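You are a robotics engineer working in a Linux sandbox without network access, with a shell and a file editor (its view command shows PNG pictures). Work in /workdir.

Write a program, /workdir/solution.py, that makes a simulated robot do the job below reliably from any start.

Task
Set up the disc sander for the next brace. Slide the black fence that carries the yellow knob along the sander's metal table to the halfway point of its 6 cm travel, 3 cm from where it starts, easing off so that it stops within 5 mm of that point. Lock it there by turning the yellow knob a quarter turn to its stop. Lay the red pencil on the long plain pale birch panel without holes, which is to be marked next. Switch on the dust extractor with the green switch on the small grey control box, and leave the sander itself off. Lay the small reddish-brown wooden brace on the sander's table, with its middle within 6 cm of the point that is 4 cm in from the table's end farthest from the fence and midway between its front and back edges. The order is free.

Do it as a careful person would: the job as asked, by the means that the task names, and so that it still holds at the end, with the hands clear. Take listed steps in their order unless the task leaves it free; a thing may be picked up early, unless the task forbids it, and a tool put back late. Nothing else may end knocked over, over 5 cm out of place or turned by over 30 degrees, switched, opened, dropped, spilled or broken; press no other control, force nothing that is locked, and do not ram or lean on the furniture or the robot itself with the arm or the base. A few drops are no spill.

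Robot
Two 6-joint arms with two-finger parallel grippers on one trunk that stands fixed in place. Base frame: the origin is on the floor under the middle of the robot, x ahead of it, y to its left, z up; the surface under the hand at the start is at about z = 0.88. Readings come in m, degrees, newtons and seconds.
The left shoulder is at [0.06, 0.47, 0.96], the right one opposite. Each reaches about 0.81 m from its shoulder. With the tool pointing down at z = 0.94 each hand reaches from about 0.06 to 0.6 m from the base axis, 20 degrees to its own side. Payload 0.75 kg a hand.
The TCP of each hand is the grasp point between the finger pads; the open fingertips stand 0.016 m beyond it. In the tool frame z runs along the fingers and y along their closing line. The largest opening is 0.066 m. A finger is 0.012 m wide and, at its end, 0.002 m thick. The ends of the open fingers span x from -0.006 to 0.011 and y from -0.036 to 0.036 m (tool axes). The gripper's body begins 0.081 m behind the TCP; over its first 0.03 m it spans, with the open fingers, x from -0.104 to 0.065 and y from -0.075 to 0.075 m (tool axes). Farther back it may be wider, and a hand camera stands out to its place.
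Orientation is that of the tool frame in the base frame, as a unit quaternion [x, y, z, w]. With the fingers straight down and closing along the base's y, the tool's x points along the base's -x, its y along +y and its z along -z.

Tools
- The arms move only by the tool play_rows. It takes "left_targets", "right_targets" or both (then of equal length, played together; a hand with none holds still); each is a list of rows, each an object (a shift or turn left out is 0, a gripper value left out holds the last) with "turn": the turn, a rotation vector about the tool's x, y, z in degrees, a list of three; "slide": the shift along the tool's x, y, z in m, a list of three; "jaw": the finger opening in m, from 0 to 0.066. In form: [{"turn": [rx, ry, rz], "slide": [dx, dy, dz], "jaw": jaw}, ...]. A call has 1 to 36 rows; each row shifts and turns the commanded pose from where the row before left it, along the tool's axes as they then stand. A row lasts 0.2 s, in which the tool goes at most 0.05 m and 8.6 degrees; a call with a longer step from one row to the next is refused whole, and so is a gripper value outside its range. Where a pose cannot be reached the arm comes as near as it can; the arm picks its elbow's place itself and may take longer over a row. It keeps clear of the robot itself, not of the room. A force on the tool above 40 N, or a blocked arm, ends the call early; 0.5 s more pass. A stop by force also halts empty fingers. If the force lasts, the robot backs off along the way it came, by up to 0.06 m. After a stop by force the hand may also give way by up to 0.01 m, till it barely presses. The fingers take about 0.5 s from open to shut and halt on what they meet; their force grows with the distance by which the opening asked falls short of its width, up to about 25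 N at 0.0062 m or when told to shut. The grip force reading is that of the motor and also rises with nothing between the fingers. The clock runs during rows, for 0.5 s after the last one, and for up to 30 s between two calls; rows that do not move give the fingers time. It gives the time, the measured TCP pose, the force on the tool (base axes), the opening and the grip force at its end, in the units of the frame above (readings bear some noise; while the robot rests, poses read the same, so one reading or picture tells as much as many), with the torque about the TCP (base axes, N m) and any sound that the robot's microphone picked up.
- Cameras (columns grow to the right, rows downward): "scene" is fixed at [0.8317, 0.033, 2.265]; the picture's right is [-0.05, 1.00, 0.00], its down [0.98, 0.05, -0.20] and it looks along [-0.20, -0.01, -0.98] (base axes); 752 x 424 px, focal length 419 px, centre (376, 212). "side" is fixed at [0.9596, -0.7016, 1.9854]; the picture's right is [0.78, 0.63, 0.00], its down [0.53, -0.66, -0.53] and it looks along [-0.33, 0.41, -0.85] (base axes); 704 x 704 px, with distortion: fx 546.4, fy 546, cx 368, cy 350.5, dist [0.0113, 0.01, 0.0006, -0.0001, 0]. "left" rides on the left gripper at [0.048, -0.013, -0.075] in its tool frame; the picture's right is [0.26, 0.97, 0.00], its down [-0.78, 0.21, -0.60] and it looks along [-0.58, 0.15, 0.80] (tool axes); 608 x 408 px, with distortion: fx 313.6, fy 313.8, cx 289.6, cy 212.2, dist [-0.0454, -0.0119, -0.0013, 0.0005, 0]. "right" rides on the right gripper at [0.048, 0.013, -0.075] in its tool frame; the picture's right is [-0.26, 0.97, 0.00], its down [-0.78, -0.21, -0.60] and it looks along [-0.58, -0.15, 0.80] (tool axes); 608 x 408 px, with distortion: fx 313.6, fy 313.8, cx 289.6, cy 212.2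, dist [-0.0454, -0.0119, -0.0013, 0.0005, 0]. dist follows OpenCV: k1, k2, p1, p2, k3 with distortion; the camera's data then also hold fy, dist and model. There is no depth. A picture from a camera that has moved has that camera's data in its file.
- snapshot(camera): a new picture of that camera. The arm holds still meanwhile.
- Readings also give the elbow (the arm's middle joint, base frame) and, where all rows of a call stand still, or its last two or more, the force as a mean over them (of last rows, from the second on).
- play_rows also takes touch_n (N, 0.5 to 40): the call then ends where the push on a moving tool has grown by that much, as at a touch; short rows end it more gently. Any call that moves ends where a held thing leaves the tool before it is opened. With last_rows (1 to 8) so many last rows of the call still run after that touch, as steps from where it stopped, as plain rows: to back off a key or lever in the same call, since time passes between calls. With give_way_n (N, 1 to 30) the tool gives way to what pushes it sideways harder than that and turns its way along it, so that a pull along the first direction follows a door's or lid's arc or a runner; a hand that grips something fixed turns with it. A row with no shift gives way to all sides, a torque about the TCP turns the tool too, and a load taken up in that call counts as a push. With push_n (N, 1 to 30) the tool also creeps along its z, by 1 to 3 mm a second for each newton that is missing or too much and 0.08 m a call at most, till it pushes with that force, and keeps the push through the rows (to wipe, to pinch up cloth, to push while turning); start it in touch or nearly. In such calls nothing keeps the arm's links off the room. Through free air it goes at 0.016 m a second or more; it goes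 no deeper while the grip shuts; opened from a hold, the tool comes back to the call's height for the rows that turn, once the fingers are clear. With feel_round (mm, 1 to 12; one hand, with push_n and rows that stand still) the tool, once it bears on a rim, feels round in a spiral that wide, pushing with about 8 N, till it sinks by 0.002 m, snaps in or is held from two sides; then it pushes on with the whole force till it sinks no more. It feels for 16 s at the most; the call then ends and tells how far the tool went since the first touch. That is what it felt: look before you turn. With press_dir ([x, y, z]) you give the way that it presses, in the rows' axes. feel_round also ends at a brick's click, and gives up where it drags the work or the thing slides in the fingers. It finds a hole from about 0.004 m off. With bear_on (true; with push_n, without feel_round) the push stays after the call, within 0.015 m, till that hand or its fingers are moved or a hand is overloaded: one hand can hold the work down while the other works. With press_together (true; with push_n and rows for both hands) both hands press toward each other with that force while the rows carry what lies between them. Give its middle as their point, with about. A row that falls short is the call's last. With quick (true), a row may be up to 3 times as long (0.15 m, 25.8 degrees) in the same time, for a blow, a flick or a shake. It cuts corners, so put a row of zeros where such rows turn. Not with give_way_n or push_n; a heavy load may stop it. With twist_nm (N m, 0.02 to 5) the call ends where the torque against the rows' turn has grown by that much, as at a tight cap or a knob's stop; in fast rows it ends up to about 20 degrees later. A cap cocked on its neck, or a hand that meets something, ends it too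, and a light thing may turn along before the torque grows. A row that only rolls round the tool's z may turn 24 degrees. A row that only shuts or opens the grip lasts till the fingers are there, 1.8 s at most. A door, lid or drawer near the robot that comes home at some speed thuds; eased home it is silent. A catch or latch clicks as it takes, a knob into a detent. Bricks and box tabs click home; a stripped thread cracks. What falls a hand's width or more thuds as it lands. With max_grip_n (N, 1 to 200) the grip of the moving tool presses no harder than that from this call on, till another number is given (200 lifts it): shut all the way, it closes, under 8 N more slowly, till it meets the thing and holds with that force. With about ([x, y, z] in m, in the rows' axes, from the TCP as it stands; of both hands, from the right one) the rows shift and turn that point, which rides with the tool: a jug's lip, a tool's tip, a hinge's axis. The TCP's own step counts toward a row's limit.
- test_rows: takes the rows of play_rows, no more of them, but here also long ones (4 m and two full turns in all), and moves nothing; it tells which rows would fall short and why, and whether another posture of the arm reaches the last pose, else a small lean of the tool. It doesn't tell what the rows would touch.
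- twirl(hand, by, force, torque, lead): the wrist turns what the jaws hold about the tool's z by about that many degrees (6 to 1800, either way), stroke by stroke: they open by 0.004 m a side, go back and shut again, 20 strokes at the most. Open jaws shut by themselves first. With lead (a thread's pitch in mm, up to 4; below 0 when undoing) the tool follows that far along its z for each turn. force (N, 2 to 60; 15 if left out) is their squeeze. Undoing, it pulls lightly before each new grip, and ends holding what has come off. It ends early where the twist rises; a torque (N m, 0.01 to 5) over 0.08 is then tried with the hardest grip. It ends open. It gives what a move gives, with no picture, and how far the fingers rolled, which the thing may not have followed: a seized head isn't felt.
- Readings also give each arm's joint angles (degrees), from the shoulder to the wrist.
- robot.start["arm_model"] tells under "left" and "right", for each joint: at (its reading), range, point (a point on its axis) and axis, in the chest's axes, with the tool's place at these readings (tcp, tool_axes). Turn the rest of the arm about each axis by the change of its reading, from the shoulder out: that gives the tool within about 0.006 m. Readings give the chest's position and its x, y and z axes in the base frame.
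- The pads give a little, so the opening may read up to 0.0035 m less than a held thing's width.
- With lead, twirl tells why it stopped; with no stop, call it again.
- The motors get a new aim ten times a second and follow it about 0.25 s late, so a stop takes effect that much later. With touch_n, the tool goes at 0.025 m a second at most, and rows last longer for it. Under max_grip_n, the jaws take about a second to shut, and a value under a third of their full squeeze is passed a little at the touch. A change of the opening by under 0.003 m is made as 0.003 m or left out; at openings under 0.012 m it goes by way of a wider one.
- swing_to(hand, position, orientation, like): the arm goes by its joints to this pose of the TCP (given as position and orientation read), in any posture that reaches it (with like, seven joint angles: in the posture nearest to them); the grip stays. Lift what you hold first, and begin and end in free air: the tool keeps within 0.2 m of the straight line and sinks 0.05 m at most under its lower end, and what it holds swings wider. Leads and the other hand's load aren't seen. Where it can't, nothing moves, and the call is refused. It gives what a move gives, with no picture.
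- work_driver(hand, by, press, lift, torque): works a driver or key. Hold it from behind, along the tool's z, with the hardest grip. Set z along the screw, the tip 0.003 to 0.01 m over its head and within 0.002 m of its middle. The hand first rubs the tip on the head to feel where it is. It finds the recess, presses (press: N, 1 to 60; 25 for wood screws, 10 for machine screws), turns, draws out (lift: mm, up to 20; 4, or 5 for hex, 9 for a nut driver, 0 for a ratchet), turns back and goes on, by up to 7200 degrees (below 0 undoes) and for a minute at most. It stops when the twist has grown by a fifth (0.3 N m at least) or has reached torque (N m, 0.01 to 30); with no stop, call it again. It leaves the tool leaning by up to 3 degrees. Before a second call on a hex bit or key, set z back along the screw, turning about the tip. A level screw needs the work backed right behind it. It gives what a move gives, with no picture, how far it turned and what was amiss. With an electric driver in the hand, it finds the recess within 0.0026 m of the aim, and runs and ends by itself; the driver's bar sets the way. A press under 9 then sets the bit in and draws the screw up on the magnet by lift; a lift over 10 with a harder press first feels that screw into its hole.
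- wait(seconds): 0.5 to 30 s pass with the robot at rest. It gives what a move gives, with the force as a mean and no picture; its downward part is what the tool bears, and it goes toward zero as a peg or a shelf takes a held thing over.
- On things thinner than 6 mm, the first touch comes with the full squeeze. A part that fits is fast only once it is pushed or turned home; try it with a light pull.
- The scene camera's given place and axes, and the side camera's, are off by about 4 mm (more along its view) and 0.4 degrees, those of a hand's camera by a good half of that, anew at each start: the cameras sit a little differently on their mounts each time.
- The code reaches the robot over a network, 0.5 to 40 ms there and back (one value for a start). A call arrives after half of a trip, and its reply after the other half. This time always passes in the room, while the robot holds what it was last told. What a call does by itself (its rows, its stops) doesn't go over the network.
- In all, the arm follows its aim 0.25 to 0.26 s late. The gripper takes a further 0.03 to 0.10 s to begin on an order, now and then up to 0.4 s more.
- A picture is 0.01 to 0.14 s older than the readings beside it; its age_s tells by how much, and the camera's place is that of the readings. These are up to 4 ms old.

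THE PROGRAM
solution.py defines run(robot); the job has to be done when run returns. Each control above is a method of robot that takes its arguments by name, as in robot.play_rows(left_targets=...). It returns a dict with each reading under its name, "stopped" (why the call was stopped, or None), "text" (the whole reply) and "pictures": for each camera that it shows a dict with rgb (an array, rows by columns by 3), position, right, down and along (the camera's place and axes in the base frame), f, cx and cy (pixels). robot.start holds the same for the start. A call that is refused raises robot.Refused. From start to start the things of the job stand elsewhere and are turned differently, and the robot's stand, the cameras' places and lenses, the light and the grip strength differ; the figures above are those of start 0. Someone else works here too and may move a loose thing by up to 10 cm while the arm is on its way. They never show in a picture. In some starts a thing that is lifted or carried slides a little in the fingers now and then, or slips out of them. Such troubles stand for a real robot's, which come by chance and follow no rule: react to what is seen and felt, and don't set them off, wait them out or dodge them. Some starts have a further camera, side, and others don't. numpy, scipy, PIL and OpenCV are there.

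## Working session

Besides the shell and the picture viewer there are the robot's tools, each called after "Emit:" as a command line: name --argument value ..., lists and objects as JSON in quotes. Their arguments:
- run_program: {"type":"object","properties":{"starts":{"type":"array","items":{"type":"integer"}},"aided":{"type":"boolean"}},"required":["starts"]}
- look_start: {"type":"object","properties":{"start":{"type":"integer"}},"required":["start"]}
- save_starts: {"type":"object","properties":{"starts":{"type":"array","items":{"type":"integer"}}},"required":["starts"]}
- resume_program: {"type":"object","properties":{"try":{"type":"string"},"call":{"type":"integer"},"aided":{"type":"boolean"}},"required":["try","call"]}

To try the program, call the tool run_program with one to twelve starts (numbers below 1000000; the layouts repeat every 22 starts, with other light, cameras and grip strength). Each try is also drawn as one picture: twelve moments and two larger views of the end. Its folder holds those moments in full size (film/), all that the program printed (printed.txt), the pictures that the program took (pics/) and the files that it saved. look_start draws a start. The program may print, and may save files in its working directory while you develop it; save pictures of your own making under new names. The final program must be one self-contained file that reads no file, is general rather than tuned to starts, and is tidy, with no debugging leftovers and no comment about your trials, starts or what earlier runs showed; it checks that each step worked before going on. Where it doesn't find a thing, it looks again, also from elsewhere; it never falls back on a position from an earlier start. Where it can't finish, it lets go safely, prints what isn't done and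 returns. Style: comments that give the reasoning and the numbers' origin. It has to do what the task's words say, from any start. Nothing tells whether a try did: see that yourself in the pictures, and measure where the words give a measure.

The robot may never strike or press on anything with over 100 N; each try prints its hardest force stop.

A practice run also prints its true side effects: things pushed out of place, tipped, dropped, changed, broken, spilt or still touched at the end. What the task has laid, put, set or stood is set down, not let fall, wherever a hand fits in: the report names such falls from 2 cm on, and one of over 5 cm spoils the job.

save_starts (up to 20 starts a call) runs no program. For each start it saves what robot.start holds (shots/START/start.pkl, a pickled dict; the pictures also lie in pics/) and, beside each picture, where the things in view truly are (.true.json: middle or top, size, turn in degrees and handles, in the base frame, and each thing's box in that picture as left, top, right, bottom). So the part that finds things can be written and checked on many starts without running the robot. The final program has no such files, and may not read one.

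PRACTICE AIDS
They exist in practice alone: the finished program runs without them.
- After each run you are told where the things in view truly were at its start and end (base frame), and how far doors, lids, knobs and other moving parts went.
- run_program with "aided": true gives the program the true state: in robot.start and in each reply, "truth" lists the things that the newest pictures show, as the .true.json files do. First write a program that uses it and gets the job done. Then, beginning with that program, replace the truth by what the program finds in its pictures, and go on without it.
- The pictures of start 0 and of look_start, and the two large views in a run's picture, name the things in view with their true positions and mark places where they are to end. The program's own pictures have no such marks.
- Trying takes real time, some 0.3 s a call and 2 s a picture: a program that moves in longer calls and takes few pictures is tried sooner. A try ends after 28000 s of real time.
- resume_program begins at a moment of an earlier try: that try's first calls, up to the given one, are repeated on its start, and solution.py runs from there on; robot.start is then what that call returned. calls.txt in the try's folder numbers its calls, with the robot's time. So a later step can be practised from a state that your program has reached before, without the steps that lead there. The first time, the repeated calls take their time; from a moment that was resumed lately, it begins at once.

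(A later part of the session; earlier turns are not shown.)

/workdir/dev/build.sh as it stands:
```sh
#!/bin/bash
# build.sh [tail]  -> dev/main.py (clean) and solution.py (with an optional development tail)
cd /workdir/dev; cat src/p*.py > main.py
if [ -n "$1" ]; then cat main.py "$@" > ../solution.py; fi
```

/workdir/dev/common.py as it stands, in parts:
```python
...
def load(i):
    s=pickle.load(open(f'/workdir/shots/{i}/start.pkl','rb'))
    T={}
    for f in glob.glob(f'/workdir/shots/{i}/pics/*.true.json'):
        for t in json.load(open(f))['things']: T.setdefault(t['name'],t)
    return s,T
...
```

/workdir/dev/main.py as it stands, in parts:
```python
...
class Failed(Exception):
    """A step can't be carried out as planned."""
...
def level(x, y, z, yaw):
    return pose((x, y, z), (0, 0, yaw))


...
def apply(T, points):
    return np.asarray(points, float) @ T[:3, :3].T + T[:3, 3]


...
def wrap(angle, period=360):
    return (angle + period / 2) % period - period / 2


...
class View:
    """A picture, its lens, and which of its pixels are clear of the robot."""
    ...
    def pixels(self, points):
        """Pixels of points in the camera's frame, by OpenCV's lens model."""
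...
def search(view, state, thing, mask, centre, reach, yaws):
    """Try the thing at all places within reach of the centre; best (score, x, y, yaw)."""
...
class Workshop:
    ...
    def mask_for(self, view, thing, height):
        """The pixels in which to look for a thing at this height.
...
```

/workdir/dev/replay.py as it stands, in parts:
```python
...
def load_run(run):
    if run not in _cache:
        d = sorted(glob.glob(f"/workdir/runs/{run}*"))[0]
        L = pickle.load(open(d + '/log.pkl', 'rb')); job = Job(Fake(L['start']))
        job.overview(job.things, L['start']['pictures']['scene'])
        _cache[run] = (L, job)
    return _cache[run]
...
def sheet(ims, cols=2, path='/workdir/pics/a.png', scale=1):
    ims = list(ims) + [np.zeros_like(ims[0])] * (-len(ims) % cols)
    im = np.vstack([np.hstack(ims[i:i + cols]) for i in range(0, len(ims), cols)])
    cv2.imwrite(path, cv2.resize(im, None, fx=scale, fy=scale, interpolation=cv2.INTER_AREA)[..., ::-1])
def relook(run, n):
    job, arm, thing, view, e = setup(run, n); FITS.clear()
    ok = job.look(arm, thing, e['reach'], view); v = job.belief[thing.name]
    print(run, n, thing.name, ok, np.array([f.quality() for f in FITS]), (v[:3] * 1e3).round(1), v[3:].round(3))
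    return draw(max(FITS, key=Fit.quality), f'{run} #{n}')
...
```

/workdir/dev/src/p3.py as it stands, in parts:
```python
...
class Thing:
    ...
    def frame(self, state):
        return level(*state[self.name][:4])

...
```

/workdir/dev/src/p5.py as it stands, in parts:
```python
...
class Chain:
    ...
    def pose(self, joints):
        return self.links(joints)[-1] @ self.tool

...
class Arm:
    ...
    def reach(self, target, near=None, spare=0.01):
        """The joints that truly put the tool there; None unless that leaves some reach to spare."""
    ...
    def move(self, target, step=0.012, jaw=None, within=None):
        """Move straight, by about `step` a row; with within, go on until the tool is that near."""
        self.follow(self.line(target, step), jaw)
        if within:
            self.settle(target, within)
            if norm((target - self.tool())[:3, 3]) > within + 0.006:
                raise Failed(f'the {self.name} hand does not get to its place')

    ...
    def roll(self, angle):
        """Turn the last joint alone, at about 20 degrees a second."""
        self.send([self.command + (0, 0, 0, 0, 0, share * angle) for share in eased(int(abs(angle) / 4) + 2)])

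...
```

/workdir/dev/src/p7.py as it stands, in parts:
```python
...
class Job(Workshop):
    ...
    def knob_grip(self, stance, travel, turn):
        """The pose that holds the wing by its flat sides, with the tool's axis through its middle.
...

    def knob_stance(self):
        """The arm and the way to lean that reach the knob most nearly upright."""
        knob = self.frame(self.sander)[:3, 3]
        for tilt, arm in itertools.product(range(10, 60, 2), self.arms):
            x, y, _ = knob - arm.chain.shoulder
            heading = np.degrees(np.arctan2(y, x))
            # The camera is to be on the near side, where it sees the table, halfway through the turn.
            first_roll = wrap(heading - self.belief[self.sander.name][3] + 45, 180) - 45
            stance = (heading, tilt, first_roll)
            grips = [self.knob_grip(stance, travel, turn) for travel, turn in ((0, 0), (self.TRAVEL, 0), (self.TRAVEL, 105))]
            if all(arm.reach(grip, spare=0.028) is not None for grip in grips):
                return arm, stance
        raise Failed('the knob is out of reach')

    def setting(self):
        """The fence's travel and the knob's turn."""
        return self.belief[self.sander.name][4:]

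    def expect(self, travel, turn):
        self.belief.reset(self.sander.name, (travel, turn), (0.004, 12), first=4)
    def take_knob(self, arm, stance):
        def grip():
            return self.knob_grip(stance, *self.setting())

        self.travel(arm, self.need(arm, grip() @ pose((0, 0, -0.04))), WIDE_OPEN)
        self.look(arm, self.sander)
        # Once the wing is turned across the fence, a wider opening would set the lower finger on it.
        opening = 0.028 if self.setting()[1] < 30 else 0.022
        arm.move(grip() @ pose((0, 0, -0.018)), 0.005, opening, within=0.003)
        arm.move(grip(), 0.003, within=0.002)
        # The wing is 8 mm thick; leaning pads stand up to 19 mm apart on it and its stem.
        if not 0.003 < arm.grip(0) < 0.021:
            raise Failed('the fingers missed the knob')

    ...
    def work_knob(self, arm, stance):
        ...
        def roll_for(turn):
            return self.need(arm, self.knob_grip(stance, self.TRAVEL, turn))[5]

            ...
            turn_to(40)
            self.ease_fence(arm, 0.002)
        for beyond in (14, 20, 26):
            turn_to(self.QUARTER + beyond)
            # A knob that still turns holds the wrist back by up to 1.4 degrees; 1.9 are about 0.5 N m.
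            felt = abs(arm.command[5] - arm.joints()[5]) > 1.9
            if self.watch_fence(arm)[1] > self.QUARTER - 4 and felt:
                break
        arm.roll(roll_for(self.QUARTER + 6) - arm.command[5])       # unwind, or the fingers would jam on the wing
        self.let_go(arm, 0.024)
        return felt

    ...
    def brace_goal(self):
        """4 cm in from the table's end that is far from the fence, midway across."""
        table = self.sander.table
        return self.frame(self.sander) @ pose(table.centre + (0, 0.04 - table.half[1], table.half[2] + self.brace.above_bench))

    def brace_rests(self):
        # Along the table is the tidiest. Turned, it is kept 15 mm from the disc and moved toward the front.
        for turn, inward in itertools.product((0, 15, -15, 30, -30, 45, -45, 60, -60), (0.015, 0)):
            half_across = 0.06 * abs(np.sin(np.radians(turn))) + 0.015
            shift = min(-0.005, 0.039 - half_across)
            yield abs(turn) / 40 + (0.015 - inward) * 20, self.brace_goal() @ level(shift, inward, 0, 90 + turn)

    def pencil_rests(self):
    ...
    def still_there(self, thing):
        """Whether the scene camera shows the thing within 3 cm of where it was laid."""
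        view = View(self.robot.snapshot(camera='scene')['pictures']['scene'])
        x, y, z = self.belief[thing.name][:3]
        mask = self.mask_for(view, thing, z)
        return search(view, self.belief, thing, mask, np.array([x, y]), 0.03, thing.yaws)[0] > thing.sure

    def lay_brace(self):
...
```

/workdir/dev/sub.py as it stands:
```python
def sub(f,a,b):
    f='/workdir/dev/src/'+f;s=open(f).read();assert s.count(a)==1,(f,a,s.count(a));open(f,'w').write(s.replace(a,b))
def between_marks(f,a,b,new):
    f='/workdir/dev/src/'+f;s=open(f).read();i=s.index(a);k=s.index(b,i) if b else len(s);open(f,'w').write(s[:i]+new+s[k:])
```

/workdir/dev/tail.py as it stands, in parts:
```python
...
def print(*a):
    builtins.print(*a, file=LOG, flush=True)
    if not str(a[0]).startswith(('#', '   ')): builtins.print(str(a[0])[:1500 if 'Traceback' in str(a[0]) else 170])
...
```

```bash
cd /workdir/dev; cat > t_still.py <<'EOF'
from replay import *
import json, os
def pic(path):
    d=json.load(open(path[:-4]+'.json')); d=d.get('camera',d); d['rgb']=cv2.imread(path)[...,::-1]; return d
crops=[]
for run in sys.argv[1:]:
    L,job=load_run(run); n=L['log'][-1]['n']; relook(run,n)
    fs=sorted(glob.glob(f'/workdir/runs/{run}/pics/*scene.png')); out=[]
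    for thing in (job.brace,job.pencil):
        x,y,z=job.belief[thing.name][:3]
        for f in (fs[0],fs[-1]):
            view=View(pic(f)); mask=job.mask_for(view,thing,z)
            out.append(round(search(view,job.belief,thing,mask,np.array([x,y]),0.03,thing.yaws)[0],2))
        if thing is job.brace:
            u,v=view.pixels(apply(inv(view.given_pose),[x,y,z])).astype(int); crops.append(cv2.resize((view.rgb*(0.6+0.4*mask[...,None]))[v-40:v+40,u-40:u+40].astype(np.uint8),None,fx=3,fy=3))
    print(run,out)
sheet(crops,4)
EOF
python t_still.py 016_start{3,1,4,5,6,8,10,12} | grep -v True
```

```text
016_start3 [np.float64(0.11), np.float64(0.46), np.float64(0.0), np.float64(0.93)]
016_start1 [np.float64(0.09), np.float64(0.88), np.float64(0.01), np.float64(1.09)]
016_start4 [np.float64(-0.04), np.float64(0.79), np.float64(0.0), np.float64(1.03)]
016_start5 [np.float64(0.12), np.float64(0.88), np.float64(0.0), np.float64(1.03)]
016_start6 [np.float64(-0.02), np.float64(0.73), np.float64(0.02), np.float64(0.99)]
016_start8 [np.float64(-0.07), np.float64(0.74), np.float64(-0.01), np.float64(0.97)]
016_start10 [np.float64(0.03), np.float64(0.72), np.float64(-0.0), np.float64(0.9)]
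016_start12 [np.float64(-0.12), np.float64(0.78), np.float64(-0.0), np.float64(0.51)]
```

View /workdir/pics/a.png

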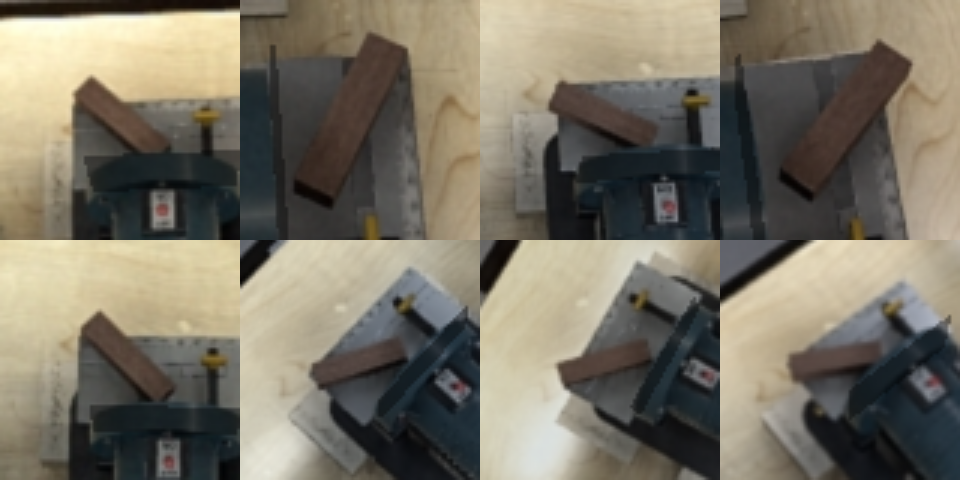

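```bash
cd /workdir/dev; cat > e2.py <<'EOF'
from sub import *
between_marks('p7.py', "    def knob_stance(self):", "    def setting(self):", '''    def knob_stance(self):
        """The arm, and its least lean that reaches, with which the pads lie flattest on the wing."""
        knob, options = self.frame(self.sander)[:3, 3], []
        for arm in self.arms:
            x, y, _ = knob - arm.chain.shoulder
            heading = np.degrees(np.arctan2(y, x))
            # The camera is to be on the near side, where it sees the table, halfway through the turn.
            first_roll = wrap(heading - self.belief[self.sander.name][3] + 45, 180) - 45
            for tilt in range(10, 60, 2):
                stance = (heading, tilt, first_roll)
                grips = [self.knob_grip(stance, self.TRAVEL * (turn > 0), turn) for turn in (0, 1, 45, 105)]
                if all(arm.reach(grip, spare=0.028) is not None for grip in grips):
                    options.append((max(abs(grip[2, 1]) for grip in grips[:3]), arm, stance))
                    break
        if not options:
            raise Failed('the knob is out of reach')
        return min(options, key=first)[1:]

''')
sub('p7.py', '''        arm.roll(roll_for(self.QUARTER + 6) - arm.command[5])       # unwind, or the fingers would jam on the wing
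''', '')
sub('p7.py', '''        # Once the wing is turned across the fence, a wider opening would set the lower finger on it.
        opening = 0.028 if self.setting()[1] < 30 else 0.022
        arm.move(grip() @ pose((0, 0, -0.018)), 0.005, opening, within=0.003)
        arm.move(grip(), 0.003, within=0.002)
''', '''        # Once the wing is turned across the fence, a wide opening would set the lower finger on it.
        # Narrower, the fingers may touch the wing and are led by it: no more nudging then.
        opening, within = (0.028, 0.002) if self.setting()[1] < 30 else (0.022, None)
        arm.move(grip() @ pose((0, 0, -0.018)), 0.005, opening, within=0.003)
        arm.move(grip(), 0.003, within=within)
''')
sub('p7.py', '''        mask = self.mask_for(view, thing, z)
        return search(view, self.belief, thing, mask, np.array([x, y]), 0.03, thing.yaws)[0] > thing.sure
''', '''        score = search(view, self.belief, thing, self.mask_for(view, thing, z), np.array([x, y]), 0.03, thing.yaws)[0]
        return score > 0.3      # a bare spot scores about 0.1, the thing 0.5 to 1
''')
sub('p7.py', '''            yield abs(turn) / 40 + (0.015 - inward) * 20, self.brace_goal() @ level(shift, inward, 0, 90 + turn)
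''', '''            overhang = max(0, half_across - shift - 0.05)
            yield abs(turn) / 40 + 20 * (overhang + 0.015 - inward), self.brace_goal() @ level(shift, inward, 0, 90 + turn)
''')
EOF
python e2.py; ./build.sh tail.py; cat t_plan.py | head -30; python t_plan.py 3 5 6 9 20 1; sed -n '/^class Thing/,/^class Brace/p' src/p3.py
```

```text
import sys,time,types
from main import *
from common import *
np.set_printoptions(suppress=True,linewidth=200,precision=2)
ims=[]
def ht(T): return f"h{np.degrees(np.arctan2(-T[1,0],-T[0,0])):.0f} t{np.degrees(np.arcsin(-T[2,0])):.0f}"
for i in map(int,sys.argv[1:]):
    s,T=load(i);t0=time.time();job=Job(types.SimpleNamespace(start=s));job.overview(job.things,s['pictures']['scene'])
    arm,st=job.knob_stance();a2,t2=job.lever_stance();job.belief.reset('sander',(.03,90),(1,1),4)
    out=f'{i} {len(job.located)} {arm.name[0]}{st[1]} {a2.name[0]}{t2}'
    for th,rests in((job.brace,job.brace_rests),(job.pencil,job.pencil_rests)):
        try: arm,g=job.plan(th,job.arms,list(rests()))
        except Failed as e: out+=str(e);continue
        c,r=job.best_rest(arm,th,g,list(rests()));P=job.frame(th)@g;Q=r@g
        vs=[[round(float(arm.sight(arm.true_pose(q,job.belief),x.key_points(job.belief))),2) for q in job.viewpoints(arm,x,at,(.12,.14,.09))][:1] for x,at in((th,P),(job.sander if th is job.brace else job.panel,Q))]
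        out+=f' | {th.name[:3]} {arm.name[0]} {ht(P)} dx{g[0,3]*1e3:.0f} room {job.room(P,th.opening,th)*1e3:.0f} -> {ht(Q)} room {job.room(Q,th.opening,th)*1e3:.0f} c{c:.1f} el{arm.reach(Q)[2]:.0f} {vs}'
    print(out,f'{time.time()-t0:.0f}s',flush=True)
    ims.append(np.dstack([np.clip(job.clutter*20000,0,255).astype(np.uint8)]*3)[100:240])
save('/workdir/pics/a.png',grid(ims,5))
3 5 l48 l26 | bra r h-6 t25 dx-1 room 42 -> h62 t25 room 8 c1.3 el57 [[1.0], [0.95]] | pen r h18 t0 dx4 room 27 -> h-76 t0 room 15 c0.2 el68 [[1.0], [0.93]] 7s
5 5 l48 l30 | bra r h71 t35 dx-4 room 32 -> h62 t35 room 8 c1.0 el68 [[0.99], [0.95]] | pen r h82 t0 dx4 room 62 -> h75 t0 room 41 c0.1 el64 [[1.0], [0.73]] 8s
6 5 l48 l26 | bra r h112 t25 dx1 room 27 -> h62 t25 room 8 c1.5 el56 [[0.99], [0.94]] | pen r h-152 t0 dx-4 room 56 -> h103 t0 room 51 c0.2 el67 [[1.0], [0.94]] 8s
9 5 r28 l52 | bra r h11 t35 dx-4 room 47 -> h62 t35 room 8 c0.8 el80 [[0.99], [0.94]] | pen r h101 t0 dx-4 room 80 -> h104 t0 room 45 c0.0 el67 [[1.0], [0.98]] 9s
20 5 l34 l18 | bra r h89 t40 dx5 room 14 -> h62 t40 room 8 c1.1 el51 [[0.99], [0.95]] | pen r h99 t0 dx-4 room 13 -> h105 t0 room 52 c0.0 el53 [[1.0], [0.98]] 7s
1 5 l42 l26 | bra r h-86 t35 dx-4 room 45 -> h61 t35 room 8 c1.3 el56 [[1.0], [0.95]] | pen r h156 t0 dx-4 room 47 -> h105 t0 room 38 c0.1 el58 [[1.0], [0.95]] 7s
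class Thing:
    grain = 0.003           # step of the search, about a pixel of the scene camera
    yaws = np.arange(-90, 90, 4.0)
    solids = ()             # boxes that the hand must keep clear of
    marks = np.zeros((1, 3))
    loose = False

    def first_state(self):
        """Its state and the state's deviation before it has been seen."""
        return (0, 0, BENCH + self.above_bench, 0), (1, 1, 0.001, 90)

    def key_points(self, state):
        """What a picture of it should show."""
        return apply(self.frame(state), self.body.corners())

    def frame(self, state):
        return level(*state[self.name][:4])

    def height(self, state):
        return state[self.name][2]

    def frames(self, state):
        """The pose of each part."""
        return [self.frame(state)]

    def settings(self, state):
        """Other positions that its moving parts may be in, each with its deviation."""
        return []

    def blinds(self):
        """Boxes (part, box) that hide edges of the other parts."""
        return []


class Pencil(Thing):
    """Its frame lies in the middle of the red paint, which is 137 mm long and 7.5 mm thick."""
    name, above_bench, tint, surround, sure = 'pencil', 0.004, -GREEN, 0.012, 0.1
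    body = Box((0, 0, 0), (0.0685, 0.00375, 0.00375))
    solids = (Box((0, 0, 0), (0.093, 0.004, 0.004)),)
    marks = lattice((-0.06, 0.06), [0], [0])
    loose = True
    # It is so thin that the fingertips go down to the bench, and lean little.
    opening, tip_height, tilts, grip_places = 0.028, 0.0, (0, 10, -10, 20, -20, 35), (0, -0.015, 0.015, -0.03, 0.03)

    def probes(self, state):
        along = np.r_[spread(0.066, 15), -0.105, -0.075, 0.075, 0.105]
        return [lattice(along, [side], [0]) for side in (0, -0.011, 0.011)]

    def score(self, middle, left, right):
        # A line that is redder than both its sides, and that ends where the paint does.
        # Redness is taken as lack of green, which also holds where the gloss shines white.
        ridge = middle @ self.tint - np.fmax(left @ self.tint, right @ self.tint)
        unlike = vote(np.abs((left - right) @ DARK), 1.5)
        return (vote(ridge[:, :15], 0.15) + 0.3 * vote(ridge[:, :15], 1) - unlike
                - 0.3 * vote(np.maximum(ridge[:, 15:], 0), 0.3))

    def edges(self, eyes, state):
        sides = self.body.edges(eyes[0], 0.004, RED, self.body.half[1])
        ends = [edge((x, -0.0015, 0.002), (x, 0.0015, 0.002), 0.001, (x, 0, 0), RED) for x in (-0.0685, 0.0685)]
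        return [np.vstack([sides, *ends])]


class Brace(Thing):
```

Emit:
run_program --starts '[5,11,13,15,17,18,19,21,9,35]' --aided true

```text
start 5: the program ran to its end; ended at 195 s after 113 calls; force stops 0; side effects: none; picture: runs/017_start5/film.png
truly, at the start (base frame, m): sander fence middle [0.496, -0.002, 1.072], slid to 0.0 (shut 0.0, open 0.06); fence lock middle [0.483, -0.001, 1.098], turned to 0.0 degrees (shut 0.0, open 90.0); pencil middle [0.286, -0.307, 0.884], turned 82.0 degrees; birch back panel middle [0.816, -0.395, 0.884], turned -1.0 degrees; extractor switch middle [0.607, 0.22, 0.957], turned to -22.0 degrees (shut -22.0, open 22.0); hardwood brace middle [0.45, -0.385, 0.895], turned 72.0 degrees; sander table top [0.493, -0.115, 1.062], turned -90.0 degrees; tape measure middle [0.3, -0.55, 0.913], turned -90.0 degrees
truly, at the end (base frame, m): sander fence middle [0.496, -0.032, 1.072], slid to 0.0303 (shut 0.0, open 0.06); fence lock middle [0.483, -0.031, 1.098], turned to 90.0 degrees (shut 0.0, open 90.0); pencil middle [0.573, -0.396, 0.893], turned 73.0 degrees; birch back panel middle [0.816, -0.395, 0.884], turned -2.0 degrees; extractor switch middle [0.593, 0.22, 0.957], turned to 21.3 degrees (shut -22.0, open 22.0); hardwood brace middle [0.489, -0.13, 1.077], turned 61.0 degrees; sander table top [0.493, -0.115, 1.062], turned -90.0 degrees; tape measure middle [0.3, -0.55, 0.913], turned -90.0 degrees
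truly, parts that move: sander fence slides from 0 (shut) to 60 (open) mm: 0 at the start, 0 to 32.9 on the way, 30.3 at the end; fence lock turns from 0 (shut) to 90 (open) degrees: 0 at the start, 0 to 90 on the way, 90 at the end; extractor switch turns from -22 (shut) to 22 (open) degrees: -22 at the start, -22 to 21.3 on the way, 21.3 at the end; sander switch turns from -22 (shut) to 22 (open) degrees: -22 at the start, -22 to -22 on the way, -22 at the end; sanding disc turns from 0 (shut) to 360 (open) degrees: -0 at the start, -0 to -0 on the way, -0 at the end

start 11: the program ran to its end; ended at 209 s after 117 calls; force stops 1, the hardest at 40 N; side effects: none; picture: runs/017_start11/film.png
truly, at the start (base frame, m): sander fence middle [0.496, -0.002, 1.072], slid to 0.0 (shut 0.0, open 0.06); fence lock middle [0.483, -0.001, 1.098], turned to 0.0 degrees (shut 0.0, open 90.0); pencil middle [0.289, -0.354, 0.884], turned -109.0 degrees; birch back panel middle [0.816, -0.395, 0.884], turned -1.0 degrees; extractor switch middle [0.607, 0.22, 0.957], turned to -22.0 degrees (shut -22.0, open 22.0); hardwood brace middle [0.433, -0.403, 0.895], turned -127.0 degrees; sander table top [0.493, -0.115, 1.062], turned -90.0 degrees; tape measure middle [0.3, -0.55, 0.913], turned -90.0 degrees
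truly, at the end (base frame, m): sander fence middle [0.496, -0.032, 1.072], slid to 0.0308 (shut 0.0, open 0.06); fence lock middle [0.483, -0.031, 1.098], turned to 90.0 degrees (shut 0.0, open 90.0); pencil middle [0.578, -0.386, 0.893], turned -107.0 degrees; birch back panel middle [0.816, -0.395, 0.884], turned -2.0 degrees; extractor switch middle [0.593, 0.22, 0.957], turned to 21.5 degrees (shut -22.0, open 22.0); hardwood brace middle [0.485, -0.146, 1.077], turned -121.0 degrees; sander table top [0.493, -0.115, 1.062], turned -90.0 degrees; tape measure middle [0.3, -0.55, 0.913], turned -90.0 degrees
truly, parts that move: sander fence slides from 0 (shut) to 60 (open) mm: 0 at the start, 0 to 30.8 on the way, 30.8 at the end; fence lock turns from 0 (shut) to 90 (open) degrees: 0 at the start, 0 to 90 on the way, 90 at the end; extractor switch turns from -22 (shut) to 22 (open) degrees: -22 at the start, -22 to 21.5 on the way, 21.5 at the end; sander switch turns from -22 (shut) to 22 (open) degrees: -22 at the start, -22 to -22 on the way, -22 at the end; sanding disc turns from 0 (shut) to 360 (open) degrees: -0 at the start, -0 to -0 on the way, -0 at the end
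ANCHOR
Trying to switch on the dust extractor: the left arm was stopped: stopped in row 6 (left hand): the force on the tool passed its limit at 40 N (the readings are from afte

start 13: the program ran to its end; ended at 186 s after 109 calls; force stops 0; side effects: none; picture: runs/017_start13/film.png
truly, at the start (base frame, m): sander fence middle [0.496, 0.048, 1.072], slid to 0.0 (shut 0.0, open 0.06); fence lock middle [0.483, 0.049, 1.098], turned to 0.0 degrees (shut 0.0, open 90.0); pencil middle [0.252, -0.135, 0.884], turned -82.0 degrees; birch back panel middle [0.816, -0.345, 0.884], turned -1.0 degrees; extractor switch middle [0.607, 0.27, 0.957], turned to -22.0 degrees (shut -22.0, open 22.0); hardwood brace middle [0.474, -0.335, 0.895], turned -81.0 degrees; sander table top [0.493, -0.065, 1.062], turned -90.0 degrees; tape measure middle [0.3, -0.5, 0.913], turned -90.0 degrees
truly, at the end (base frame, m): sander fence middle [0.496, 0.018, 1.072], slid to 0.0303 (shut 0.0, open 0.06); fence lock middle [0.483, 0.019, 1.098], turned to 90.0 degrees (shut 0.0, open 90.0); pencil middle [0.581, -0.335, 0.893], turned -107.0 degrees; birch back panel middle [0.815, -0.345, 0.884], turned -2.0 degrees; extractor switch middle [0.593, 0.27, 0.957], turned to 21.5 degrees (shut -22.0, open 22.0); hardwood brace middle [0.491, -0.095, 1.077], turned -119.0 degrees; sander table top [0.493, -0.065, 1.062], turned -90.0 degrees; tape measure middle [0.3, -0.5, 0.913], turned -90.0 degrees
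truly, parts that move: sander fence slides from 0 (shut) to 60 (open) mm: 0 at the start, 0 to 30.3 on the way, 30.3 at the end; fence lock turns from 0 (shut) to 90 (open) degrees: 0 at the start, 0 to 90 on the way, 90 at the end; extractor switch turns from -22 (shut) to 22 (open) degrees: -22 at the start, -22 to 21.5 on the way, 21.5 at the end; sanding disc turns from 0 (shut) to 360 (open) degrees: -0 at the start, -0 to -0 on the way, -0 at the end; sander switch turns from -22 (shut) to 22 (open) degrees: -22 at the start, -22 to -22 on the way, -22 at the end

start 15: the program ran to its end; ended at 249 s after 139 calls; force stops 1, the hardest at 40 N; side effects: none; picture: runs/017_start15/film.png
truly, at the start (base frame, m): sander fence middle [0.496, -0.002, 1.072], slid to 0.0 (shut 0.0, open 0.06); fence lock middle [0.483, -0.001, 1.098], turned to 0.0 degrees (shut 0.0, open 90.0); pencil middle [0.304, -0.326, 0.884], turned 3.0 degrees; birch back panel middle [0.816, -0.395, 0.884], turned -1.0 degrees; extractor switch middle [0.607, 0.22, 0.957], turned to -22.0 degrees (shut -22.0, open 22.0); hardwood brace middle [0.44, -0.341, 0.895], turned -91.0 degrees; sander table top [0.493, -0.115, 1.062], turned -90.0 degrees; tape measure middle [0.3, -0.55, 0.913], turned -90.0 degrees
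truly, at the end (base frame, m): sander fence middle [0.496, -0.032, 1.072], slid to 0.0304 (shut 0.0, open 0.06); fence lock middle [0.483, -0.031, 1.098], turned to 90.0 degrees (shut 0.0, open 90.0); pencil middle [0.576, -0.39, 0.893], turned -77.0 degrees; birch back panel middle [0.816, -0.395, 0.884], turned -1.0 degrees; extractor switch middle [0.593, 0.22, 0.957], turned to 22.0 degrees (shut -22.0, open 22.0); hardwood brace middle [0.49, -0.123, 1.077], turned 60.0 degrees; sander table top [0.493, -0.115, 1.062], turned -90.0 degrees; tape measure middle [0.3, -0.55, 0.913], turned -90.0 degrees
truly, parts that move: sander fence slides from 0 (shut) to 60 (open) mm: 0 at the start, 0 to 35.8 on the way, 30.4 at the end; fence lock turns from 0 (shut) to 90 (open) degrees: 0 at the start, 0 to 90 on the way, 90 at the end; extractor switch turns from -22 (shut) to 22 (open) degrees: -22 at the start, -22 to 22 on the way, 22 at the end; sander switch turns from -22 (shut) to 22 (open) degrees: -22 at the start, -22 to -22 on the way, -22 at the end; sanding disc turns from 0 (shut) to 360 (open) degrees: -0 at the start, -0 to -0 on the way, -0 at the end
Trying to set and lock the fence: the left arm was stopped: stopped in row 9 (left hand): the arm was blocked (hand on the other arm); the commanded pose is now the measu
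ANCHOR
Carrying the brace: the right arm was stopped: stopped in row 2 (right hand): the force on the tool passed its limit at 40 N (the readings are from after the stop); the c

start 17: the program ran to its end; ended at 225 s after 127 calls; force stops 0; side effects: none; picture: runs/017_start17/film.png
truly, at the start (base frame, m): sander fence middle [0.496, -0.002, 1.072], slid to 0.0 (shut 0.0, open 0.06); fence lock middle [0.483, -0.001, 1.098], turned to 0.0 degrees (shut 0.0, open 90.0); pencil middle [0.301, -0.332, 0.884], turned -76.0 degrees; birch back panel middle [0.816, -0.395, 0.884], turned -1.0 degrees; extractor switch middle [0.607, 0.22, 0.957], turned to -22.0 degrees (shut -22.0, open 22.0); hardwood brace middle [0.471, -0.329, 0.895], turned 88.0 degrees; sander table top [0.493, -0.115, 1.062], turned -90.0 degrees; tape measure middle [0.3, -0.55, 0.913], turned -90.0 degrees
truly, at the end (base frame, m): sander fence middle [0.496, -0.032, 1.072], slid to 0.0305 (shut 0.0, open 0.06); fence lock middle [0.483, -0.031, 1.098], turned to 90.0 degrees (shut 0.0, open 90.0); pencil middle [0.574, -0.384, 0.893], turned -76.0 degrees; birch back panel middle [0.815, -0.395, 0.884], turned -1.0 degrees; extractor switch middle [0.593, 0.22, 0.957], turned to 22.0 degrees (shut -22.0, open 22.0); hardwood brace middle [0.491, -0.124, 1.077], turned 60.0 degrees; sander table top [0.493, -0.115, 1.062], turned -90.0 degrees; tape measure middle [0.3, -0.55, 0.913], turned -90.0 degrees
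truly, parts that move: sander fence slides from 0 (shut) to 60 (open) mm: 0 at the start, 0 to 30.8 on the way, 30.5 at the end; fence lock turns from 0 (shut) to 90 (open) degrees: 0 at the start, 0 to 90 on the way, 90 at the end; extractor switch turns from -22 (shut) to 22 (open) degrees: -22 at the start, -22 to 22 on the way, 22 at the end; sander switch turns from -22 (shut) to 22 (open) degrees: -22 at the start, -22 to -22 on the way, -22 at the end; sanding disc turns from 0 (shut) to 360 (open) degrees: -0 at the start, -0 to -0 on the way, -0 at the end
Trying to set and lock the fence: the left arm was stopped: stopped in row 15 (left hand): the arm was blocked (hand on the other arm); the commanded pose is now the meas

start 18: the program ran to its end; ended at 212 s after 123 calls; force stops 1, the hardest at 40 N; side effects: none; picture: runs/017_start18/film.png
truly, at the start (base frame, m): sander fence middle [0.496, 0.048, 1.072], slid to 0.0 (shut 0.0, open 0.06); fence lock middle [0.483, 0.049, 1.098], turned to 0.0 degrees (shut 0.0, open 90.0); pencil middle [0.347, -0.354, 0.884], turned -117.0 degrees; birch back panel middle [0.816, -0.345, 0.884], turned -1.0 degrees; extractor switch middle [0.607, 0.27, 0.957], turned to -22.0 degrees (shut -22.0, open 22.0); hardwood brace middle [0.466, -0.339, 0.895], turned 102.0 degrees; sander table top [0.493, -0.065, 1.062], turned -90.0 degrees; tape measure middle [0.3, -0.5, 0.913], turned -90.0 degrees
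truly, at the end (base frame, m): sander fence middle [0.496, 0.018, 1.072], slid to 0.0301 (shut 0.0, open 0.06); fence lock middle [0.483, 0.019, 1.098], turned to 90.0 degrees (shut 0.0, open 90.0); pencil middle [0.578, -0.336, 0.893], turned -107.0 degrees; birch back panel middle [0.816, -0.345, 0.884], turned -2.0 degrees; extractor switch middle [0.593, 0.27, 0.957], turned to 22.0 degrees (shut -22.0, open 22.0); hardwood brace middle [0.489, -0.081, 1.077], turned 61.0 degrees; sander table top [0.493, -0.065, 1.062], turned -90.0 degrees; tape measure middle [0.3, -0.5, 0.913], turned -90.0 degrees
truly, parts that move: sander fence slides from 0 (shut) to 60 (open) mm: 0 at the start, 0 to 30.1 on the way, 30.1 at the end; fence lock turns from 0 (shut) to 90 (open) degrees: 0 at the start, 0 to 90 on the way, 90 at the end; extractor switch turns from -22 (shut) to 22 (open) degrees: -22 at the start, -22 to 22 on the way, 22 at the end; sander switch turns from -22 (shut) to 22 (open) degrees: -22 at the start, -22 to -22 on the way, -22 at the end; sanding disc turns from 0 (shut) to 360 (open) degrees: -0 at the start, -0 to -0 on the way, -0 at the end
Trying to switch on the dust extractor: the left arm was stopped: stopped in row 6 (left hand): the force on the tool passed its limit at 40 N (the readings are from afte

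start 19: the program ran to its end; ended at 217 s after 137 calls; force stops 0; side effects: none; picture: runs/017_start19/film.png
truly, at the start (base frame, m): sander fence middle [0.496, -0.002, 1.072], slid to 0.0 (shut 0.0, open 0.06); fence lock middle [0.483, -0.001, 1.098], turned to 0.0 degrees (shut 0.0, open 90.0); pencil middle [0.355, -0.395, 0.884], turned 117.0 degrees; birch back panel middle [0.816, -0.395, 0.884], turned -1.0 degrees; extractor switch middle [0.607, 0.22, 0.957], turned to -22.0 degrees (shut -22.0, open 22.0); hardwood brace middle [0.458, -0.347, 0.895], turned 104.0 degrees; sander table top [0.493, -0.115, 1.062], turned -90.0 degrees; tape measure middle [0.3, -0.55, 0.913], turned -90.0 degrees
truly, at the end (base frame, m): sander fence middle [0.496, -0.03, 1.072], slid to 0.0283 (shut 0.0, open 0.06); fence lock middle [0.483, -0.029, 1.098], turned to 90.0 degrees (shut 0.0, open 90.0); pencil middle [0.578, -0.396, 0.893], turned 103.0 degrees; birch back panel middle [0.815, -0.395, 0.884], turned -1.0 degrees; extractor switch middle [0.593, 0.22, 0.957], turned to 22.0 degrees (shut -22.0, open 22.0); hardwood brace middle [0.487, -0.132, 1.077], turned 60.0 degrees; sander table top [0.492, -0.115, 1.062], turned -90.0 degrees; tape measure middle [0.3, -0.55, 0.913], turned -90.0 degrees
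truly, parts that move: sander fence slides from 0 (shut) to 60 (open) mm: 0 at the start, 0 to 29.9 on the way, 28.3 at the end; fence lock turns from 0 (shut) to 90 (open) degrees: 0 at the start, 0 to 90 on the way, 90 at the end; extractor switch turns from -22 (shut) to 22 (open) degrees: -22 at the start, -22 to 22 on the way, 22 at the end; sander switch turns from -22 (shut) to 22 (open) degrees: -22 at the start, -22 to -22 on the way, -22 at the end; sanding disc turns from 0 (shut) to 360 (open) degrees: -0 at the start, -0 to -0 on the way, -0 at the end

start 21: the program ran to its end; ended at 180 s after 106 calls; force stops 0; side effects: none; picture: runs/017_start21/film.png
truly, at the start (base frame, m): sander fence middle [0.496, 0.098, 1.072], slid to 0.0 (shut 0.0, open 0.06); fence lock middle [0.483, 0.099, 1.098], turned to 0.0 degrees (shut 0.0, open 90.0); pencil middle [0.332, -0.214, 0.884], turned 167.0 degrees; birch back panel middle [0.816, -0.295, 0.884], turned -1.0 degrees; extractor switch middle [0.607, 0.32, 0.957], turned to -22.0 degrees (shut -22.0, open 22.0); hardwood brace middle [0.467, -0.209, 0.895], turned -101.0 degrees; sander table top [0.493, -0.015, 1.062], turned -90.0 degrees; tape measure middle [0.3, -0.45, 0.913], turned -90.0 degrees
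truly, at the end (base frame, m): sander fence middle [0.496, 0.068, 1.072], slid to 0.0303 (shut 0.0, open 0.06); fence lock middle [0.483, 0.069, 1.098], turned to 90.0 degrees (shut 0.0, open 90.0); pencil middle [0.579, -0.293, 0.893], turned 103.0 degrees; birch back panel middle [0.817, -0.294, 0.884], turned -2.0 degrees; extractor switch middle [0.593, 0.32, 0.957], turned to 21.3 degrees (shut -22.0, open 22.0); hardwood brace middle [0.49, -0.03, 1.077], turned -118.0 degrees; sander table top [0.493, -0.015, 1.062], turned -90.0 degrees; tape measure middle [0.3, -0.45, 0.913], turned -90.0 degrees
truly, parts that move: sander fence slides from 0 (shut) to 60 (open) mm: 0 at the start, 0 to 30.3 on the way, 30.3 at the end; fence lock turns from 0 (shut) to 90 (open) degrees: 0 at the start, 0 to 90 on the way, 90 at the end; extractor switch turns from -22 (shut) to 22 (open) degrees: -22 at the start, -22 to 21.3 on the way, 21.3 at the end; sanding disc turns from 0 (shut) to 360 (open) degrees: -0 at the start, -0 to -0 on the way, -0 at the end; sander switch turns from -22 (shut) to 22 (open) degrees: -22 at the start, -22 to -22 on the way, -22 at the end; blast gate slides from 0 (shut) to 70 (open) mm: 0 at the start, 0 to 0 on the way, 0 at the end

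start 9: the program ran to its end; ended at 187 s after 100 calls; force stops 0; side effects: none; picture: runs/017_start9/film.png
truly, at the start (base frame, m): sander fence middle [0.496, -0.102, 1.072], slid to 0.0 (shut 0.0, open 0.06); fence lock middle [0.483, -0.101, 1.098], turned to 0.0 degrees (shut 0.0, open 90.0); pencil middle [0.253, -0.508, 0.884], turned 102.0 degrees; birch back panel middle [0.816, -0.495, 0.884], turned -1.0 degrees; extractor switch middle [0.607, 0.12, 0.957], turned to -22.0 degrees (shut -22.0, open 22.0); hardwood brace middle [0.438, -0.496, 0.895], turned -168.0 degrees; sander table top [0.493, -0.215, 1.062], turned -90.0 degrees; tape measure middle [0.3, -0.65, 0.913], turned -90.0 degrees; sanding disc middle [0.551, -0.18, 1.07], turned to -0.0 degrees (shut 0.0, open 360.0); sander switch middle [0.61, -0.18, 1.159], turned to -22.0 degrees (shut -22.0, open 22.0)
truly, at the end (base frame, m): sander fence middle [0.496, -0.132, 1.072], slid to 0.0302 (shut 0.0, open 0.06); fence lock middle [0.483, -0.131, 1.098], turned to 90.0 degrees (shut 0.0, open 90.0); pencil middle [0.579, -0.495, 0.893], turned 104.0 degrees; birch back panel middle [0.816, -0.495, 0.884], turned -2.0 degrees; extractor switch middle [0.593, 0.12, 0.957], turned to 22.0 degrees (shut -22.0, open 22.0); hardwood brace middle [0.489, -0.226, 1.077], turned -120.0 degrees; sander table top [0.493, -0.215, 1.062], turned -90.0 degrees; tape measure middle [0.3, -0.65, 0.913], turned -90.0 degrees; sanding disc middle [0.551, -0.18, 1.07], turned to -0.0 degrees (shut 0.0, open 360.0); sander switch middle [0.61, -0.18, 1.159], turned to -22.0 degrees (shut -22.0, open 22.0)
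truly, parts that move: sander fence slides from 0 (shut) to 60 (open) mm: 0 at the start, 0 to 30.2 on the way, 30.2 at the end; fence lock turns from 0 (shut) to 90 (open) degrees: 0 at the start, 0 to 90 on the way, 90 at the end; extractor switch turns from -22 (shut) to 22 (open) degrees: -22 at the start, -22 to 22 on the way, 22 at the end; sanding disc turns from 0 (shut) to 360 (open) degrees: -0 at the start, -0 to -0 on the way, -0 at the end; sander switch turns from -22 (shut) to 22 (open) degrees: -22 at the start, -22 to -22 on the way, -22 at the end

start 35: the program ran to its end; ended at 321 s after 193 calls; force stops 5, the hardest at 40 N; side effects: none; picture: runs/017_start35/film.png
truly, at the start (base frame, m): sander fence middle [0.496, 0.048, 1.072], slid to 0.0 (shut 0.0, open 0.06); fence lock middle [0.483, 0.049, 1.098], turned to 0.0 degrees (shut 0.0, open 90.0); pencil middle [0.252, -0.135, 0.884], turned -82.0 degrees; birch back panel middle [0.816, -0.345, 0.884], turned -1.0 degrees; extractor switch middle [0.607, 0.27, 0.957], turned to -22.0 degrees (shut -22.0, open 22.0); hardwood brace middle [0.474, -0.335, 0.895], turned -81.0 degrees; sander table top [0.493, -0.065, 1.062], turned -90.0 degrees; tape measure middle [0.3, -0.5, 0.913], turned -90.0 degrees
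truly, at the end (base frame, m): sander fence middle [0.496, 0.017, 1.072], slid to 0.0309 (shut 0.0, open 0.06); fence lock middle [0.483, 0.018, 1.098], turned to 90.0 degrees (shut 0.0, open 90.0); pencil middle [0.577, -0.333, 0.893], turned -107.0 degrees; birch back panel middle [0.816, -0.345, 0.884], turned -1.0 degrees; extractor switch middle [0.593, 0.27, 0.957], turned to 22.0 degrees (shut -22.0, open 22.0); hardwood brace middle [0.489, -0.07, 1.077], turned -119.0 degrees; sander table top [0.493, -0.065, 1.062], turned -90.0 degrees; tape measure middle [0.3, -0.5, 0.913], turned -90.0 degrees
truly, parts that move: sander fence slides from 0 (shut) to 60 (open) mm: 0 at the start, 0 to 30.9 on the way, 30.9 at the end; fence lock turns from 0 (shut) to 90 (open) degrees: 0 at the start, 0 to 90 on the way, 90 at the end; extractor switch turns from -22 (shut) to 22 (open) degrees: -22 at the start, -22 to 22 on the way, 22 at the end; sander switch turns from -22 (shut) to 22 (open) degrees: -22 at the start, -22 to -22 on the way, -22 at the end; sanding disc turns from 0 (shut) to 360 (open) degrees: -0 at the start, -0 to -0 on the way, -0 at the end
Trying to switch on the dust extractor: the left arm was stopped: stopped in row 6 (left hand): the force on the tool passed its limit at 40 N (the readings are from afte
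Trying to switch on the dust extractor: the left arm was stopped: stopped in row 6 (left hand): the force on the tool passed its limit at 40 N (the readings are from afte
Trying to switch on the dust extractor: the left arm was stopped: stopped in row 6 (left hand): the force on the tool passed its limit at 40 N (the readings are from afte
Trying to switch on the dust extractor: the left arm was stopped: stopped in row 6 (left hand): the force on the tool passed its limit at 40 N (the readings are from afte
Trying to switch on the dust extractor: the left arm was stopped: stopped in row 6 (left hand): the force on the tool passed its limit at 40 N (the readings are from afte
```

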